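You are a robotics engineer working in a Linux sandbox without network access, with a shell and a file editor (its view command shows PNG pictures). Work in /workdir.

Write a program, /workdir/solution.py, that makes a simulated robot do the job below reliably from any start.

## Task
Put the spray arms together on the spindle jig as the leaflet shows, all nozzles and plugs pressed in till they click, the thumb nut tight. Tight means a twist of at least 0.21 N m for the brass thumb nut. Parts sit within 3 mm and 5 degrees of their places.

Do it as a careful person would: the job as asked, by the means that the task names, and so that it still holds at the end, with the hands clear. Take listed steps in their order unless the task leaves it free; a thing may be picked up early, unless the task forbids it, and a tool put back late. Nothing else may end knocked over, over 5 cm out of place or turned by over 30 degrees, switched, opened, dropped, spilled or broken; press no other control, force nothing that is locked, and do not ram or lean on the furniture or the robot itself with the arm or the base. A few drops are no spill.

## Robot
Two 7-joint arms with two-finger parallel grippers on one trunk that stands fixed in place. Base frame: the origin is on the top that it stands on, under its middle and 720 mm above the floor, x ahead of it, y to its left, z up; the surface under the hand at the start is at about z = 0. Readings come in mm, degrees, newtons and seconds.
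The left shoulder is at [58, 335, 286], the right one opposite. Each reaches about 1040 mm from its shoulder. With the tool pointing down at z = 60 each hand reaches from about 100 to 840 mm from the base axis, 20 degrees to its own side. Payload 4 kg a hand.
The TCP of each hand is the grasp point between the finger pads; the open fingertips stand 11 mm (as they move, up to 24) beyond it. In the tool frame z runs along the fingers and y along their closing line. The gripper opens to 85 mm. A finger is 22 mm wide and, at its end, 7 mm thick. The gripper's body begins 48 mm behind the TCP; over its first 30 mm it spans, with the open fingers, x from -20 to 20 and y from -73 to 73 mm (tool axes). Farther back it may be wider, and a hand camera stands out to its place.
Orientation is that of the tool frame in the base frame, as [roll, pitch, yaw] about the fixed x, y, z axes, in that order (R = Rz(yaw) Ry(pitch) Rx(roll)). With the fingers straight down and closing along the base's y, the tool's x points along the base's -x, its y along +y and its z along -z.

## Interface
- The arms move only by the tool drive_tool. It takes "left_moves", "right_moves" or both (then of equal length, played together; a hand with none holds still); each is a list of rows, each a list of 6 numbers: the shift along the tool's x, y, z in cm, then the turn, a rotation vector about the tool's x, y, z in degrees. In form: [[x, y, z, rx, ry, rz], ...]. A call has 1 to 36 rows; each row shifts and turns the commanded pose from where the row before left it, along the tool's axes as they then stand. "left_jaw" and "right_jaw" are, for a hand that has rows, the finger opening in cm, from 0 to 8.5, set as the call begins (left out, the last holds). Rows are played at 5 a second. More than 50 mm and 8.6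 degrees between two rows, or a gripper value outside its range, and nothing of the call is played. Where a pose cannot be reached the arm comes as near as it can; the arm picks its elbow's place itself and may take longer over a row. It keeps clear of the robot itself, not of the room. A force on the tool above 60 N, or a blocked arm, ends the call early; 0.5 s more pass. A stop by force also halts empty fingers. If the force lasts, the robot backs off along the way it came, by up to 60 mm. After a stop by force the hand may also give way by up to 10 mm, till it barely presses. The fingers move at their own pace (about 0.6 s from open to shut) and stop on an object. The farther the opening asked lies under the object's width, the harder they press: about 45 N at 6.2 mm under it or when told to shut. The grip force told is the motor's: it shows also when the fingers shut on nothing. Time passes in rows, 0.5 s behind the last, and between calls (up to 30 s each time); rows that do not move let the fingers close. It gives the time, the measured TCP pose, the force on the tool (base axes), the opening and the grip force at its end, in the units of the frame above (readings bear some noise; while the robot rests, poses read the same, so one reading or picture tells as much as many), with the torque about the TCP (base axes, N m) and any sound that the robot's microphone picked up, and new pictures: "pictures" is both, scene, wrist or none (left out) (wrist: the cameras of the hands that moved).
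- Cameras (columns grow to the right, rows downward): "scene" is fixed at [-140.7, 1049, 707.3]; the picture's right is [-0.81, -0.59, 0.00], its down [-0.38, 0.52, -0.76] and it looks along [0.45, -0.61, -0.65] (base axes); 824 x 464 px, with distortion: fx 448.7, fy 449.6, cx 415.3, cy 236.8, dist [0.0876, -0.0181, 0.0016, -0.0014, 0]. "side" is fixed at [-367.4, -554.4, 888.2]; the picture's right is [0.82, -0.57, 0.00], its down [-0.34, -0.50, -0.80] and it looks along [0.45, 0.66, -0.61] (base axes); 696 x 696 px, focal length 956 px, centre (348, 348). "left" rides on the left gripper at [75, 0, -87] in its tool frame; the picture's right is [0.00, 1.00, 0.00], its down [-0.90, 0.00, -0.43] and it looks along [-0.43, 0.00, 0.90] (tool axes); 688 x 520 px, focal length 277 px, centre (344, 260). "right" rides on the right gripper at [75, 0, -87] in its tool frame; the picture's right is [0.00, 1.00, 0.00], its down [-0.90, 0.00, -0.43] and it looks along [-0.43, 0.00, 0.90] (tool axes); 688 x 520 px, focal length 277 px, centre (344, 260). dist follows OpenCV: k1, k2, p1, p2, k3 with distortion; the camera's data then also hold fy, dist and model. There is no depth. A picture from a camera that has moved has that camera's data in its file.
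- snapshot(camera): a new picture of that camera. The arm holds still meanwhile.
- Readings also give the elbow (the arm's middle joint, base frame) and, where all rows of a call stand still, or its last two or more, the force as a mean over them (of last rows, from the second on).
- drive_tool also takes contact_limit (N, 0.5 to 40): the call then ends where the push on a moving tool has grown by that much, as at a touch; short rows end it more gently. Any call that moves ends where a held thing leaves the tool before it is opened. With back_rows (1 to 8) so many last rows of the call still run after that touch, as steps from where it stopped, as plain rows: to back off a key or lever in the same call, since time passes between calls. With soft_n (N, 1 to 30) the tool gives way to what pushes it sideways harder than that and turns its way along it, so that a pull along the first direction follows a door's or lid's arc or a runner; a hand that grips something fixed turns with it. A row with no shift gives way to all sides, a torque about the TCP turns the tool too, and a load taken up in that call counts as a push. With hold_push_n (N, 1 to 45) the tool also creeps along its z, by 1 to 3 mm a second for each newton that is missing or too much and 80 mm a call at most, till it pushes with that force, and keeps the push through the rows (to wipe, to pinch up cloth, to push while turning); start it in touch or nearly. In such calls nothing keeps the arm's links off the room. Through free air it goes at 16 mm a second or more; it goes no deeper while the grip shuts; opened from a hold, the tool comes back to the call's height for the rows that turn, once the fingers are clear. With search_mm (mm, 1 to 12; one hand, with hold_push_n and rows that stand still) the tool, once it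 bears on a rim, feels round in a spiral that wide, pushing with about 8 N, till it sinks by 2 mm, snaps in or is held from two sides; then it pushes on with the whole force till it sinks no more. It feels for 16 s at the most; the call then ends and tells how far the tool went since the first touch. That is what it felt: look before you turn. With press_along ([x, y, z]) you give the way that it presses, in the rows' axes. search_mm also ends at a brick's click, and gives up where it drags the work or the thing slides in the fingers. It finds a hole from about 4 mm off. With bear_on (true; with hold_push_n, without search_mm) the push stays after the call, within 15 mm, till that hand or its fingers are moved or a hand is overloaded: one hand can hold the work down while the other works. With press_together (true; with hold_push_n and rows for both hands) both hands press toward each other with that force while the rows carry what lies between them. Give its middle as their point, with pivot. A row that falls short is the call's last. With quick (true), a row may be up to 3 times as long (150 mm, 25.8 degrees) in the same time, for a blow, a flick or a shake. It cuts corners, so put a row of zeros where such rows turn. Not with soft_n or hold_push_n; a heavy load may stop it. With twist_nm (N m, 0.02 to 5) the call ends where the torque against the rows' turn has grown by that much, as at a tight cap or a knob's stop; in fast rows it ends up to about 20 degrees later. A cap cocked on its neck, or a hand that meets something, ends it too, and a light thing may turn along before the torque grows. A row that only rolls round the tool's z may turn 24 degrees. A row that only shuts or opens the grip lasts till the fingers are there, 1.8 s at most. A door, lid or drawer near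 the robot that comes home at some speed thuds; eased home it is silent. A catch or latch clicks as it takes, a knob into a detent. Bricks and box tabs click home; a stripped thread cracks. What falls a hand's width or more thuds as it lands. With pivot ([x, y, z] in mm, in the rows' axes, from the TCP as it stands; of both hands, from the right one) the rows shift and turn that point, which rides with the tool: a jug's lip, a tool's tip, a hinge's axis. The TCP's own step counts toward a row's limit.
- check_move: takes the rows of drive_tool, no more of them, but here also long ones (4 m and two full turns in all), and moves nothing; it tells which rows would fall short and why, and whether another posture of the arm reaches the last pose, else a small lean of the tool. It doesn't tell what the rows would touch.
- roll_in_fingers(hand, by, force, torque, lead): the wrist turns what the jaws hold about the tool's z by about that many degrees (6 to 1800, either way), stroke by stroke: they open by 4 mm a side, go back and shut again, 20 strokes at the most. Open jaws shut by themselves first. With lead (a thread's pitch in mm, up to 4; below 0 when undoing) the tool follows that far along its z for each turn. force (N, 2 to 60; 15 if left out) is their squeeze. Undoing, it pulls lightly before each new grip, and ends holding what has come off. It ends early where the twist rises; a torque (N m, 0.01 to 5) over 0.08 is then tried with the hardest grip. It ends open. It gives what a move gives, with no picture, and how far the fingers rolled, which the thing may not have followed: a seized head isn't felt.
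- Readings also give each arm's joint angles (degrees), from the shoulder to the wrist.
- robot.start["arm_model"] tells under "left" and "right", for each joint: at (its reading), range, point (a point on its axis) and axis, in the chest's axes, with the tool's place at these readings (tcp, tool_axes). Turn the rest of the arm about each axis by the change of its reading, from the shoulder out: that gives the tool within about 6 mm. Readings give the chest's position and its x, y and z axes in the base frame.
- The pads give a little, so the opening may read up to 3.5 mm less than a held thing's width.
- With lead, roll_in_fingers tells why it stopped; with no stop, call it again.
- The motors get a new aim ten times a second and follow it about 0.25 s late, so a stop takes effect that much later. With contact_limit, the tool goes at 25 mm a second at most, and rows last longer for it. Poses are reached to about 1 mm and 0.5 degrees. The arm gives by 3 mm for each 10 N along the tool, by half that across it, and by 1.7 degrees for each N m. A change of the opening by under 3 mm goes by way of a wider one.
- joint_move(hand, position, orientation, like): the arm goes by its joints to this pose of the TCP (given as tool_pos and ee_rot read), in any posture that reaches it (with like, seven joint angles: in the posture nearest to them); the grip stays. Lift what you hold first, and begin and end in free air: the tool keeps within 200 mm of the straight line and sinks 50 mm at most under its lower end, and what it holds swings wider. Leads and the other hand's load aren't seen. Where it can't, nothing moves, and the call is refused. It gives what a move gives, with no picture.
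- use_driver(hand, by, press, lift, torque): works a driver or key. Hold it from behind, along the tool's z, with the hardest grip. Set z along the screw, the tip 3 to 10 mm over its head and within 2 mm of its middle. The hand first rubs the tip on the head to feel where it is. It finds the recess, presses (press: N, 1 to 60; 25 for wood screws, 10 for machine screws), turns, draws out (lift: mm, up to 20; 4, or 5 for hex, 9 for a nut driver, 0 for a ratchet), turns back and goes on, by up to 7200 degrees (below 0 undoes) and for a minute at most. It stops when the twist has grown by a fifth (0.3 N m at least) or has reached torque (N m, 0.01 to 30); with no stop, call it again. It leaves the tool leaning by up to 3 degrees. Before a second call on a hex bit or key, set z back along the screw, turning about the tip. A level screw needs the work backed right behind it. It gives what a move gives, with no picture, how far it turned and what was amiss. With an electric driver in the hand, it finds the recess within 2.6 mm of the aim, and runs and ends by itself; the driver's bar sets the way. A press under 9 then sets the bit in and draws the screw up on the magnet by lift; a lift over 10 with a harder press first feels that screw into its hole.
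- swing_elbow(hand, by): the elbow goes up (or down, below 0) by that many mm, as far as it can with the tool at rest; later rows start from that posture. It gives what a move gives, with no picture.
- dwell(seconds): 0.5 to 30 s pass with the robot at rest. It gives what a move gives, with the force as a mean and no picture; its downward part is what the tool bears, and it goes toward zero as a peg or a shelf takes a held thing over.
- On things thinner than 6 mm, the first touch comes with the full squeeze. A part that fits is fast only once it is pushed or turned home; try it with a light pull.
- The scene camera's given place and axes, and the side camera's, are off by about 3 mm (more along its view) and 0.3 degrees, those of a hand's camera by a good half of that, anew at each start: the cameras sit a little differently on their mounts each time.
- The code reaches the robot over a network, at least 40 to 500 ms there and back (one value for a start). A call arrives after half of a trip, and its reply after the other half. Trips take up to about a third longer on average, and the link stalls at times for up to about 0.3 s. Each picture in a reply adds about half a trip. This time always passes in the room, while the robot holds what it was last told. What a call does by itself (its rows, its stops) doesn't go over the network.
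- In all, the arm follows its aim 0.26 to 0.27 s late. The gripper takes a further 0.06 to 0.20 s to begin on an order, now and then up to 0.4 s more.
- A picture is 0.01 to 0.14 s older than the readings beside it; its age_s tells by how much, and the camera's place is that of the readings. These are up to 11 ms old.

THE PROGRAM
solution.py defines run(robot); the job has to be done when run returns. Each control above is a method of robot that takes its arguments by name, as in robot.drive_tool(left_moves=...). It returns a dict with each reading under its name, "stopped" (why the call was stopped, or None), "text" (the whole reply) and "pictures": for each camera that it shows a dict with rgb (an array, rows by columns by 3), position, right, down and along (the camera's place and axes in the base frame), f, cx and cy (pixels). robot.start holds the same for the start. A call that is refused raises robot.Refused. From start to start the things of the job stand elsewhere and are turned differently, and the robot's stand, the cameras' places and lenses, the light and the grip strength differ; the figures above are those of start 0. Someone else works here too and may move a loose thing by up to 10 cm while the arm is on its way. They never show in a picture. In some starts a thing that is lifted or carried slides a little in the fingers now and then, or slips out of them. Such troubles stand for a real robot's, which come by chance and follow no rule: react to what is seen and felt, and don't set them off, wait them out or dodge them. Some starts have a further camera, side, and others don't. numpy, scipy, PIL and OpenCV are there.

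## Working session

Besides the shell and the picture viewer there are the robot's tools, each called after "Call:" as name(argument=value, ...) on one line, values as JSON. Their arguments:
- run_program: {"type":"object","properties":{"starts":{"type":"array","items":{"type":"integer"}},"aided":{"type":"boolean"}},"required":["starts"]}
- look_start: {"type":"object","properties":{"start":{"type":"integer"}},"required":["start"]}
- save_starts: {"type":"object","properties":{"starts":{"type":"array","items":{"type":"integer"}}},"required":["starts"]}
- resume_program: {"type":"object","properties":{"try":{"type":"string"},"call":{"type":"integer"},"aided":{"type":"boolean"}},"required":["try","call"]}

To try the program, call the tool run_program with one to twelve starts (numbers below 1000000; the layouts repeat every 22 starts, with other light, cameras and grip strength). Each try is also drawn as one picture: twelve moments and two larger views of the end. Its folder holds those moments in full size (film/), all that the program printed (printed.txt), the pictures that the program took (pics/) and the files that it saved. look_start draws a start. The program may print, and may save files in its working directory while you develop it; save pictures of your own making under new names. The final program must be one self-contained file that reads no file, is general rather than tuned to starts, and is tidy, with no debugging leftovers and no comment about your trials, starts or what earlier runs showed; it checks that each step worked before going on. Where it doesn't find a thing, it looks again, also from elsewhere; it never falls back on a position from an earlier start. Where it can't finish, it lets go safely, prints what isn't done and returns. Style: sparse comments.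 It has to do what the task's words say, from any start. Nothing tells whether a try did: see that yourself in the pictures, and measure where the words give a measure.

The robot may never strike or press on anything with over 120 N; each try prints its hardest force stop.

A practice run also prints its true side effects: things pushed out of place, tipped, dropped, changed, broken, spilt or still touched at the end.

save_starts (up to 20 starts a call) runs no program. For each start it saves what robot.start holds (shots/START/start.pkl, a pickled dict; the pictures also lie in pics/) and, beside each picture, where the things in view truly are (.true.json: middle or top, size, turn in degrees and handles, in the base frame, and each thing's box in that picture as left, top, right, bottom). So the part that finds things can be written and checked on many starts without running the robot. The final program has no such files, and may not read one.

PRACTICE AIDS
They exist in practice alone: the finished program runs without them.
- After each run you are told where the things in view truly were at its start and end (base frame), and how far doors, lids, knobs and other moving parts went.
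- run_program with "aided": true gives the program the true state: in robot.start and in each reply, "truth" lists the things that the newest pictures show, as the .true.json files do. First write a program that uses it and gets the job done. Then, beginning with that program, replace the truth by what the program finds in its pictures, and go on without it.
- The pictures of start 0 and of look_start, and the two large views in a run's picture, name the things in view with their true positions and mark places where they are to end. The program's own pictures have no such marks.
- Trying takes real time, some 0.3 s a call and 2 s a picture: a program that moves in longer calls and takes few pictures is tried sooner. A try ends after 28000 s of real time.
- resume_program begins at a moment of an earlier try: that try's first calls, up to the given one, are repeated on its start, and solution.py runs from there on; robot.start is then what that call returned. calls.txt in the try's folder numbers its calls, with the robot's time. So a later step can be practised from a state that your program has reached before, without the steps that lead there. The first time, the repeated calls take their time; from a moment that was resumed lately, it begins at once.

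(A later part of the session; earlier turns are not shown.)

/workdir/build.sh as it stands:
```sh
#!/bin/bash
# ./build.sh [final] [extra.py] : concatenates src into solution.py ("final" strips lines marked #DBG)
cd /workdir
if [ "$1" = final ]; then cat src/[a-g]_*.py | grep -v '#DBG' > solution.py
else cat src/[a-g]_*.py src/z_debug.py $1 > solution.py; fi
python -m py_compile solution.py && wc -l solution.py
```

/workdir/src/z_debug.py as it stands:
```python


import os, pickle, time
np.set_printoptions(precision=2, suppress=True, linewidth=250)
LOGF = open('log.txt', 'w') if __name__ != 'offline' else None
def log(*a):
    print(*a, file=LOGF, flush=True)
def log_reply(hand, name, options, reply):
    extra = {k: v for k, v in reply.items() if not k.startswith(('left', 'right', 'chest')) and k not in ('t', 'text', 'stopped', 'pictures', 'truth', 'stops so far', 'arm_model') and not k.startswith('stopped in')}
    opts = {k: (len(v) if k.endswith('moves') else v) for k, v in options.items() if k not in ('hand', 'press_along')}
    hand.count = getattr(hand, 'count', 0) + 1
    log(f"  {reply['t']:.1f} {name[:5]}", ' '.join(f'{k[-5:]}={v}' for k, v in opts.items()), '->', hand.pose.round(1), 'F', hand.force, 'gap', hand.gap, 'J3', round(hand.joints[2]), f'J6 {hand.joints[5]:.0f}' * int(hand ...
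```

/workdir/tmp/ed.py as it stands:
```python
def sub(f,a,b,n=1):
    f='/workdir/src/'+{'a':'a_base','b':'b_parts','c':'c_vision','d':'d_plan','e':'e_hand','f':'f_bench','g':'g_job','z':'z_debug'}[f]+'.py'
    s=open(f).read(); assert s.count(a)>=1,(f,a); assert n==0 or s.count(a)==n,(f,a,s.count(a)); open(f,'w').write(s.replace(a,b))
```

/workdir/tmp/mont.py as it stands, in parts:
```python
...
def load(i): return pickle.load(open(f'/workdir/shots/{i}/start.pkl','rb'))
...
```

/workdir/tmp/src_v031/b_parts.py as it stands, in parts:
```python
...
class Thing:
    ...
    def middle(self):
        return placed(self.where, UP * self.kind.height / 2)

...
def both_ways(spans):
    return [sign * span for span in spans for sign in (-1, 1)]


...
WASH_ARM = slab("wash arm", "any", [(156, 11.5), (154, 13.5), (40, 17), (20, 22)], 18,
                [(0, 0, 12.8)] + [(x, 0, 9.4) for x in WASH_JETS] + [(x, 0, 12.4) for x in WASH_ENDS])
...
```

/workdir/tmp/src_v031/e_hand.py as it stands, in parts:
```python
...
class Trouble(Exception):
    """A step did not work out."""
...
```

```bash
cd /workdir; for s in 4 1; do echo "== $s"; n=$(grep -n "FORCED" runs/031_start$s/log.txt | head -1 | cut -d: -f1); sed -n "$n,\$p" runs/031_start$s/log.txt | grep -vE '^  look|t_jaw=8.5|joint|swing|inspect' | sed -E 's/drive moves/dm/; s/ +/ /g; s/J3.*stopped in row/STOP/; s/ J3.*//' | cut -c1-150 | head -$([ $s = 4 ] && echo 75 || echo 105); done
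```

```text
== 4
FORCED DROP wash arm 0.98 [378.6 314.1 156.1 113.1 39.9 -0.2]
 133.0 dm=3 t_jaw=4.8 -> [344.6 264.1 160.6 89.9 39.9 -0.1] F [-0.3 0.9 -0.1] gap 49.0
 134.5 dm=2 t_jaw=3.2 -> [344.9 264.2 160.6 90. 39.9 -0. ] F [ 0.6 -0.9 0.8] gap 31.5
TROUBLE the wash arm slipped out of the fingers
 136.0 dm=2 t_jaw=5.3 -> [344.9 264.2 160.6 90. 39.9 -0. ] F [-0.1 0.7 0.1] gap 53.4
 137.7 dm=5 -> [346.2 235.6 205.9 90. 39.8 0. ] F [-0.3 -0.2 1. ] gap 53.4
 TRUTH wash arm [([376.0, 312.0, 38.0], 22)]
jig again [-0.19 -0.07] [0. 0.] [0.66 0.67 0.67]
found wash arm [379.1 313.3 29.8] 0.71 1
plan wash arm [379.07 313.35 29.8 ] room 7.0 [375.85 312.97 56.68 -70.03 24.87 0. ] stance 1 relay
 169.6 dm=13 t_jaw=5.5 -> [ 379.5 245.4 190.6 -162.2 25.1 -0.4] F [0. 0.4 1. ] gap 55.0
 172.9 dm=13 t_jaw=5.5 -> [376.1 313.9 102.7 -70. 24.9 -0.1] F [ 0. -0.1 -0.7] gap 55.0
 confirm wash arm [-0.49 0.43] [0.78 0.78]
 174.5 dm=3 -> [375. 312.6 78. -70.1 24.9 -0.1] F [-0.7 0.4 -0.2] gap 55.0
 confirm wash arm [-0.1 0.12] [0.79 0.79]
 176.4 dm=4 limit=4 -> [375.6 314. 61. -70.2 24.7 0.3] F [ 0.6 -0.5 0.1] gap 55.0
 177.5 dm=2 limit=4 -> [375.3 313.6 57.5 -70.1 24.9 -0. ] F [-0.3 0.9 -0.2] gap 55.0
 179.0 dm=2 t_jaw=3.2 -> [375.1 313.5 57.5 -70. 24.9 -0.1] F [-0.2 -1. 1.5] gap 47.6
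 held [0.32 0.2 0.76]
 180.6 dm=4 -> [375.7 313.9 102.2 -70.1 24.8 -0.1] F [-0.8 -0.3 -2.7] gap 47.6
put wash arm [325.2 509.97 0. ] room 7.0 [328.44 509.97 28.09 180. 30. 0. ]
 183.2 dm=8 -> [ 368.3 407.9 189. -121.4 27.3 0.3] F [-1.1 -0.9 -2.6] gap 47.6
 185.8 dm=9 -> [ 329.5 509.4 71.3 -179.8 29.9 0.1] F [ 0.2 -0.1 -2.8] gap 47.6
 188.2 dm=8 limit=3 -> [327.1 510.6 35.7 179.7 29.9 0. ] F [-0.1 0.4 -2.3] gap 47.6
 189.6 dm=17 limit=2 -> [326.6 510.8 35.6 179.7 29.9 0.1] F [-0.6 -1.4 -1.1] gap 47.6 STOP 3 (left hand): touch 
 190.9 dm=2 t_jaw=5.3 -> [327.2 511.5 35.7 180. 30.1 -0.2] F [-0.6 -1.4 0.9] gap 53.6
 192.4 dm=4 -> [326.7 510.9 80.8 180. 30. -0.2] F [-0.2 0.8 -0.1] gap 53.6
plan wash arm [325.2 509.97 0. ] room 7.0 [371.2 509.97 25.72 0. -0. 0. ] stance 1 
 196.1 dm=13 t_jaw=4.75 -> [348.2 510.5 74.5 -89.9 15.1 0.1] F [-0.2 -0.5 -0.2] gap 47.8
 199.4 dm=13 t_jaw=4.75 -> [371.7 510.4 71.8 -0.1 -0.1 0.3] F [ 0. -0.9 -0.2] gap 47.8
 TRUTH wash arm [([323.0, 515.0, 9.0], 0)]
 confirm wash arm [-1.98 1.42] [0.22 0.1 ]
found wash arm [323.3 514.9 -0. ] 0.8 1
TROUBLE the wash arm was not where it had been seen
plan wash arm [323.27 514.93 -0. ] room 7.0 [277.98 515.7 27.28 179.03 10. 0. ] stance 1 
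 215.1 dm=10 t_jaw=4.75 -> [276.7 515.7 72.2 178.9 10.2 0.1] F [-0.1 -0.1 -0.2] gap 48.1
 confirm wash arm [-0.09 0.25] [0.82 0.82]
 218.6 dm=3 -> [277.7 515.6 48.7 178.9 10.2 -0. ] F [-1.1 0.6 0.6] gap 48.1
 confirm wash arm [0.25 0.09] [0.79 0.79]
 220.4 dm=4 limit=4 -> [278. 515.5 32.7 179.4 10.1 0.1] F [-0.7 0.8 0.9] gap 48.1
 221.5 dm=2 limit=4 -> [277.7 515.3 27.1 178.8 10.1 0. ] F [0.3 0.2 0. ] gap 48.1
 223.0 dm=2 t_jaw=2.45 -> [277.6 515.1 27. 178.9 9.7 -0.3] F [-0.2 -0.8 0.3] gap 34.9
 held [ 0.37 -0.96 -0.1 ]
 225.3 dm=4 -> [277.7 517.2 72.5 179.1 9.9 0.2] F [-0.4 0.2 -1.6] gap 34.4
put wash arm [345.24 269.97 32. ] room 7.0 [345.23 315.64 59.24 90.01 10. -0. ]
 228.7 dm=13 -> [351.2 319.1 164.3 93.7 10.9 -2.8] F [11.2 7.4 0.5] gap 44.5
 231.1 dm=2 -> [346.1 315.4 161.9 90.1 9.8 -0.2] F [11.7 7.6 0.1] gap 47.2
 TRUTH wash arm [([372.0, 270.0, 113.0], 42)]
 in hand 0.07 [ -6.17 0.49 -20.55] 24.1 82.4 False
 232.7 dm=2 -> [345.7 315.5 154.5 89.8 9.5 -0.1] F [10.2 8.6 2. ] gap 47.6
 234.1 dm=23 limit=5 -> [349.4 317.3 150.1 92.3 9.6 -1.9] F [7. 4.3 0.9] gap 44.0 STOP 4 (left hand): touch 
 242.8 dm=4 ush_n=9 ch_mm=4 -> [389.2 339.6 96.7 87.1 2.7 3.3] F [ 6.1 2.8 -0.2] gap 38.1
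 247.0 dm=17 -> [347.8 317.9 160.7 91.5 11.1 -1. ] F [10.3 3.9 -4.1] gap 42.6
TROUBLE the wash arm does not go down the spindle
put wash arm [545.18 670. 0. ] room 7.0 [512.89 702.29 27.24 135. 10. 0. ]
 252.9 dm=14 -> [521.5 689.8 57.6 132. 11.2 2.5] F [-0.1 -0.2 -0.5] gap 32.8
 255.5 dm=2 -> [512.7 702. 71.3 134.8 10. -0.1] F [-0.2 -0.2 -2.3] gap 32.8
 257.9 dm=8 limit=3 -> [511.9 703.6 34.7 134.9 9.8 -0.1] F [ 1.2 0.4 -0.7] gap 32.8
 261.4 dm=17 limit=2 -> [512.8 702. 24.9 135. 10.1 0.3] F [-0.3 -0.5 1.2] gap 32.8 STOP 14 (left hand): touch 
 263.5 dm=2 t_jaw=4.55 -> [512.6 702. 23.7 135. 10.1 0.3] F [ 0.7 0.1 -0.1] gap 46.1
 265.0 dm=4 -> [513.7 701.5 68.9 135. 10. 0.3] F [0.8 0.7 0.2] gap 46.1
jig again [-1.38 -2.66] [-59.17 -35.88] [0.04 0.03 0.7 ]
plan wash arm [545.18 670. 0. ] room 7.0 [545.18 670. 24.68 -45. -0. 0. ] stance 1 relay
 284.5 dm=11 t_jaw=5.5 -> [547.8 669.2 72.6 -45.3 -0.1 0. ] F [-0.5 0. -0.2] gap 55.3
 TRUTH wash arm [([558.0, 656.0, 9.0], 0)]
 confirm wash arm [-0.94 0.07] [0.23 0. ]
 forget large end plug [576.41 537.45 12. ]
found wash arm [559.1 656.1 -0. ] 0.63 1
found large end plug [659.5 587.9 10.5] 0.78 0
TROUBLE the wash arm was not where it had been seen
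plan wash arm [559.05 656.11 -0. ] room 5.4 [556.83 658.32 27.27 -44.87 30. -0. ] stance 1 
 312.3 dm=7 t_jaw=5.5 -> [554. 658.8 73.5 -44.6 29.9 -0.1] F [-0.6 -0.2 -0.8] gap 55.4
 beside wash nozzle [-0.7 -0.14] [0.68 0.69]
 confirm wash arm [-0.77 -0.36] [0.83 0.83]
 314.2 dm=3 -> [557.2 658.8 48.4 -45.1 29.9 -0.1] F [-0.6 0.8 0.6] gap 55.4
== 1
FORCED DROP wash arm 0.73 [374.5 387.3 131.5 136.7 39.8 -0.5]
 131.6 dm=3 t_jaw=4.8 -> [380.3 324.2 153.9 113. 40.1 -0. ] F [ 0. 0.3 -0.4] gap 48.6
 132.8 dm=2 t_jaw=3.2 -> [380.3 324.4 153.7 113.1 40.1 0.1] F [-0.6 0.2 0.1] gap 31.5
TROUBLE the wash arm slipped out of the fingers
 134.0 dm=2 t_jaw=5.3 -> [380.3 324.4 153.7 113.1 40.1 0.1] F [ 0.7 -1.2 0. ] gap 53.4
 135.6 dm=5 -> [389.9 297.5 199. 113. 40.1 0.1] F [ 0.1 -0.4 -0.1] gap 53.4
 TRUTH wash arm [([366.0, 388.0, 48.0], 18)]
jig again [-0.05 0.16] [0. 0.] [0.61 0.61 0.61]
found wash arm [345.6 118.1 59.5] 0.45 1
plan wash arm [345.62 118.09 59.48] room 7.0 [342.51 109.27 80.56 29.23 18.41 0. ] stance 1 relay
 161.8 dm=13 t_jaw=5.5 -> [424.8 224.3 203.1 119.8 21.9 0.1] F [-0.5 0.8 -0.5] gap 55.2
 165.1 dm=13 t_jaw=5.5 -> [342.9 109.9 124.4 29. 18.4 0. ] F [ 0. 0.5 -0.2] gap 55.2
 confirm wash arm [-3.06 -1.93] [0.09 0. ]
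found wash arm [480. 240.6 37.5] 0.51 2
TROUBLE the wash arm was not where it had been seen
jig again [-0.07 0.18] [0. 0.] [0.6 0.61 0.61]
plan wash arm [480.04 240.56 37.48] room 7.0 [488.72 237.52 58.15 89.96 29.68 0. ] stance 2 relay
 203.0 dm=12 t_jaw=2.9 -> [429.1 292.7 155.7 172.3 33.2 -0.4] F [-0.6 -0.4 -0.2] gap 29.4
 206.0 dm=12 t_jaw=2.9 -> [488.5 236.1 103.1 90. 29.8 0.3] F [ 0.3 0.3 -0.5] gap 29.4
 confirm wash arm [2.35 4.4 ] [0.06 0. ]
found wash arm [367.4 390. 38.8] 0.61 1
TROUBLE the wash arm was not where it had been seen
jig again [-0. -0.12] [0. 0.] [0.6 0.6 0.6]
plan wash arm [367.38 390.02 38.76] room 7.0 [368.88 385.78 62.82 141.79 8.98 0. ] stance 1 relay
 256.6 dm=9 t_jaw=5.5 -> [368.3 386.4 108.4 141.7 8.7 0.3] F [ 0.1 -0.4 -0.4] gap 55.1
 confirm wash arm [-0.12 0.4 ] [0.78 0. ]
 257.9 dm=3 -> [368.7 385.2 83.6 141.9 9. -0.2] F [ 0.9 -0.7 0.1] gap 55.1
 confirm wash arm [0.01 0.01] [0.77 0. ]
 259.5 dm=4 limit=4 -> [368.8 385.8 68.1 141.9 9. -0.2] F [0. 0.7 0.3] gap 55.1
 260.5 dm=2 limit=4 -> [368.9 386.7 62.9 141.8 9.3 0.5] F [0.5 0.6 0.3] gap 55.1
 261.9 dm=2 t_jaw=3.2 -> [368.8 386.6 63. 141.3 9.3 0.5] F [-0.3 0. 0.2] gap 47.3
 held [0.39 0.16 0.15]
 263.3 dm=4 -> [368.5 386.1 108. 142. 8.9 -0.2] F [ 0.7 -0.4 -1.7] gap 47.3
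put wash arm [545.09 669.81 -0. ] room 7.0 [544.81 670.08 24.82 135. -0. 0. ]
 266.7 dm=12 -> [544.2 670.3 68.6 135.2 -0.1 -0.1] F [ 0.3 0.8 -1.8] gap 47.3
 268.9 dm=8 limit=3 -> [545. 669.3 31.5 134.7 -0. 0.1] F [ 0.4 0.1 -3.3] gap 47.3
 270.1 dm=16 limit=2 -> [545.1 669.4 30.5 134.7 -0.1 0.1] F [-0.7 0.4 -2.3] gap 47.3 STOP 3 (left hand): touch 
 271.8 dm=2 t_jaw=5.3 -> [545.2 669.4 30.7 134.7 -0.1 0.1] F [ 0.5 0.4 -0.6] gap 53.5
 273.1 dm=4 -> [544.8 669.5 75.1 134.7 -0.1 0.1] F [ 0.1 0.1 -0.6] gap 53.5
plan wash arm [545.09 669.81 -0. ] room 7.0 [512.56 702.33 25.72 135. -0. 0. ] stance 1 
 274.9 dm=3 t_jaw=4.75 -> [512. 702.2 70.9 135.1 -0.1 0.1] F [-0.2 0. -0.7] gap 47.7
 TRUTH wash arm [([546.0, 670.0, 9.0], 0)]
 confirm wash arm [ 1.35 -0.23] [0.76 0.76]
 276.2 dm=3 -> [514.8 701.9 48. 135.1 -0. 0.2] F [-0.1 0.1 -0.3] gap 47.7
 confirm wash arm [-0.14 0.04] [0.81 0. ]
 277.8 dm=4 limit=4 -> [513.7 702.3 30.3 135.6 0.3 -0.3] F [-0.3 0.7 0.4] gap 47.7
 278.8 dm=2 limit=4 -> [514. 702.1 26.7 135.1 -0. 0.1] F [0.2 0.7 0. ] gap 47.7
 280.0 dm=2 t_jaw=2.45 -> [514. 702.1 26.7 135.2 -0. 0.1] F [0.1 1.3 1.2] gap 36.6
 held [-0.19 0.24 0.98]
 281.4 dm=4 -> [513.5 701.1 70.4 135.1 -0.3 -0.2] F [-0.9 0.5 0.8] gap 25.0
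TROUBLE the wash arm slipped out of the fingers
 282.6 dm=2 t_jaw=4.55 -> [513.3 701.5 70.5 135.1 -0.3 -0.2] F [ 0.5 -0.5 -0.2] gap 45.4
 284.0 dm=4 -> [513. 701.2 114.5 135.1 -0.3 -0.2] F [0.2 0.4 0.6] gap 45.4
 TRUTH wash arm [([547.0, 668.0, 9.0], 0)]
found wash arm [547.2 668. -0. ] 0.7 1
plan wash arm [547.24 667.99 -0. ] room 7.0 [515.81 701.57 25.72 133.11 0. -0. ] stance 1 
 300.7 dm=8 t_jaw=4.75 -> [514. 701.7 70.8 133.1 0.3 0.2] F [ 0.3 -0.5 0.2] gap 47.2
 confirm wash arm [-0.2 -0.08] [0.75 0.75]
 302.0 dm=3 -> [515.8 701. 48.3 133.1 -0.1 0. ] F [-0.3 0.4 0.6] gap 47.2
 confirm wash arm [-0.04 -0.21] [0.79 0. ]
 303.6 dm=4 limit=4 -> [517.1 701.4 31. 133.1 -0.1 -0.1] F [ 0.7 -0.3 0.9] gap 47.2
 304.6 dm=2 limit=4 -> [514.6 700.6 25.8 133.2 -0.1 0. ] F [0.1 0.7 0.6] gap 47.2
 306.2 dm=2 t_jaw=2.45 -> [515. 701.1 26.3 133.4 -0.1 -0.1] F [-0.2 -0.1 -0.8] gap 36.4
 held [ 0.21 -0.26 0.66]
 307.6 dm=4 -> [515.3 700.8 69.8 133.5 -0.1 -0.1] F [ 0.8 0.1 -1.9] gap 35.9
put wash arm [345.14 269.78 32. ] room 7.0 [345.13 315.99 58.38 90.01 -0. -0. ]
 311.1 dm=8 -> [389.4 598.6 314.4 133.5 0.1 0. ] F [-1.6 0.4 -2.8] gap 33.6
 313.5 dm=9 -> [355.8 317.2 166.6 91.7 0.1 -3.5] F [18.3 4.3 0.8] gap 35.6
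 314.5 dm=2 -> [341.8 315.5 159.7 89.5 -0.4 0.7] F [14.6 3.5 -0.2] gap 35.9
 TRUTH wash arm [([347.0, 269.0, 115.0], 39)]
 in hand 0.09 [-0.99 -0.01 -1.02] 1.5 4.9 False
 315.8 dm=2 -> [342.3 315.5 152. 90. -0.2 0.5] F [9.4 3.3 2.8] gap 35.9
 317.2 dm=23 limit=5 -> [345. 314. 146.8 91. -0.4 -0.5] F [ 4.1 -0.3 -1.1] gap 34.8 STOP 4 (left hand): touch 
 335.4 dm=4 ush_n=9 ch_mm=4 -> [365.3 320.6 63. 88.5 -1.7 8.1] F [ 3. -0.7 -1.4] gap 33.9
 340.0 dm=20 -> [344.5 317.1 161.2 89. -0. 0.7] F [-0.3 0.3 -3.6] gap 33.6
TROUBLE the wash arm does not go down the spindle
put wash arm [545.09 669.81 -0. ] room 7.0 [512.41 702.48 26.38 135. -0. 0. ]
 345.9 dm=14 -> [510.7 702.1 72.6 134.9 -0.2 0. ] F [-0.2 0.8 -2.6] gap 33.6
 348.3 dm=9 limit=3 -> [513.9 703.3 31.5 135.4 -0.2 -0.4] F [ 0.4 -0.2 -1. ] gap 33.6
 351.3 dm=15 limit=2 -> [513.1 702.8 23.4 134.9 0.1 0. ] F [1.2 0.4 0.3] gap 33.6 STOP 12 (left hand): touch 
 352.7 dm=2 t_jaw=4.55 -> [513.1 702.8 23.3 134.9 0.1 0. ] F [ 1. -0.2 0.1] gap 45.1
 354.8 dm=4 -> [512.8 703. 67.6 134.9 0.1 0. ] F [ 0.6 0.2 -0.2] gap 45.1
jig again [-1.83 0.02] [-25.16 -0.23] [0.06 0.09 0.65]
plan wash arm [545.09 669.81 -0. ] room 7.0 [577.62 637.28 25.72 -45. -0. 0. ] stance 1 
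 372.8 dm=12 t_jaw=4.75 -> [578.1 637.7 72.8 -45.2 0.2 0. ] F [0.1 0.5 0.3] gap 47.1
 TRUTH wash arm [([553.0, 664.0, 9.0], 0)]
 confirm wash arm [1.37 0.12] [0.29 0.05]
found wash arm [552.9 663.8 0. ] 0.69 1
TROUBLE the wash arm was not where it had been seen
plan wash arm [552.85 663.83 0. ] room 7.0 [552.85 663.83 24.68 -44.17 -0. 0. ] stance 1 relay
 396.2 dm=7 t_jaw=5.5 -> [552.9 665.6 69. -44. -0.1 -0. ] F [ 0.2 -0.6 0.1] gap 55.5
 confirm wash arm [-0.18 -0.24] [0.67 0. ]
 397.6 dm=3 -> [552.4 662.4 46.6 -44.5 -0.1 0. ] F [-0.9 0.3 -0.1] gap 55.5
 confirm wash arm [0.11 0.02] [0.76 0. ]
 399.9 dm=4 limit=4 -> [553. 663.2 30.7 -44.5 -0.1 0. ] F [-0.7 -0.4 -0.5] gap 55.5
 401.1 dm=3 limit=4 -> [553.1 663.6 24.8 -44. -0.1 0. ] F [-0.2 -0.5 0.1] gap 55.5
 402.5 dm=2 t_jaw=3.2 -> [553. 663.5 24.8 -44. -0.1 -0.1] F [-0.2 0. 0.1] gap 44.2
 held [ 0.19 -0.03 0.12]
 404.0 dm=4 -> [552.2 663.6 69.5 -44. -0.1 0. ] F [-0.4 -0.3 -2.2] gap 44.2
put wash arm [545.09 669.81 -0. ] room 7.0 [545.22 669.67 24.8 -45. -0. 0. ]
 405.1 dm=2 -> [545.7 669.9 69.3 -45.1 0.3 0.3] F [-0.1 0. -2.7] gap 44.2
 407.2 dm=8 limit=3 -> [545.2 668.9 30.4 -45. -0.1 -0.1] F [ 1.5 1.1 -1.8] gap 44.2
 409.6 dm=15 limit=2 -> [545.2 669.1 24.9 -45. -0.1 -0.1] F [-0.1 -0.2 -1.3] gap 44.2 STOP 9 (left hand): touch 
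 410.8 dm=2 t_jaw=5.3 -> [545.3 669.2 25. -45. -0.1 -0.1] F [ 0.4 0.4 -0.3] gap 53.7
 412.9 dm=4 -> [545. 669.3 68.7 -45. -0.1 -0.1] F [-0.1 0.5 0. ] gap 53.7
```

```bash
cd /workdir/tmp; cat > e6.py <<'E'
from ed import sub
sub('g','''handicap = 0.04 * abs(tilt) + 0.09 * abs(along)''','''handicap = 0.04 * abs(tilt) + abs(along) * (0.25 if kind is WASH_ARM else 0.09)''')
sub('g','''    """The ways to hold a standing part, each with its handicap."""
    for along''','''    """The ways to hold a standing part, each with its handicap. The heavy wash arm swings if held off its middle."""
    for along''')
sub('e','''for angle in (0, *both_ways((8, 16, 24)))]''','''for angle in range(-48, 49, 8)]''')
sub('e','''        self.load = seen if shifted else load
''','''        if score < 0.25:
            raise Trouble(f"the {load.kind.name} hangs askew in the fingers")
        self.load = seen if shifted else load
''')
E
python e6.py; python l1.py | tr '\n' ' ' | cut -c1-1500; echo
sed -e 's/^DROP_KINDS = .*/DROP_KINDS = {kind: 0 if kind in STEPS[:2] else 1.0 if kind in ARMS else 0.25 if kind in HOLES else 0.6 for kind in STEPS}/' x_drop.py > x_drop3.py; cd ..; ./build.sh tmp/x_drop3.py; rm -rf tmp/src_v032; cp -r src tmp/src_v032
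```

```text
44 w 0.87 -0.1 1.1  | r 0.74 -0.2 1.0  45 w 0.81 0.3 1.0  | r 0.78 0.0 1.0  46 w 0.74 0.3 1.7  | r 0.81 -0.7 2.4  47 w 0.69 0.6 1.9  | r 0.82 -0.8 2.1  48 w 0.8 0.2 1.2  | r 0.8 0.2 1.7  49 w 0.79 0.2 1.3  | r 0.9 -0.3 1.3  50 w 0.77 -0.3 1.0  | r 0.69 -2.4 7.8 SHIFT [1.07 0.72 2.58] 51 w 0.65 0.1 0.6  | r 0.73 -0.4 1.2  52 w 0.78 0.0 0.3  | r 0.67 0.5 1.2  53 w 0.77 -0.1 0.9  | r 0.83 -0.1 1.8  54 w 0.74 0.1 1.3  | r 0.72 0.2 1.3  55 w 0.81 0.2 0.9  | r 0.8 -0.1 1.3  56 w 0.67 -0.2 1.0  | r 0.6 0.6 2.6  57 w 0.82 0.1 1.1  | r 0.78 0.1 0.4  58 w 0.76 0.3 1.3  | r 0.86 0.0 0.7  59 w 0.85 0.3 1.4  | r 0.87 0.3 1.3  60 w 0.69 -0.2 0.9  | r 0.73 -0.0 1.2  61 w 0.71 -0.1 1.1  | r 0.87 0.3 1.1  62 w 0.75 -0.0 0.4  | r 0.55 -0.4 1.7  63 w 0.87 0.1 0.8  | r 0.81 -12.4 39.4 SHIFT [-1.72 -0.06 12.52] | r 0.41 -7.9 21.6  | r 0.78 -0.2 0.9  64 w 0.75 -0.1 0.9  | r 0.71 0.0 0.7  65 w 0.83 -0.0 0.5  | r 0.83 -0.1 0.8  66 w 0.86 -0.1 0.8  | r 0.88 -0.0 1.1  70 w 0.79 -0.3 2.1  | r 0.74 -0.3 1.4  

1731 solution.py
```

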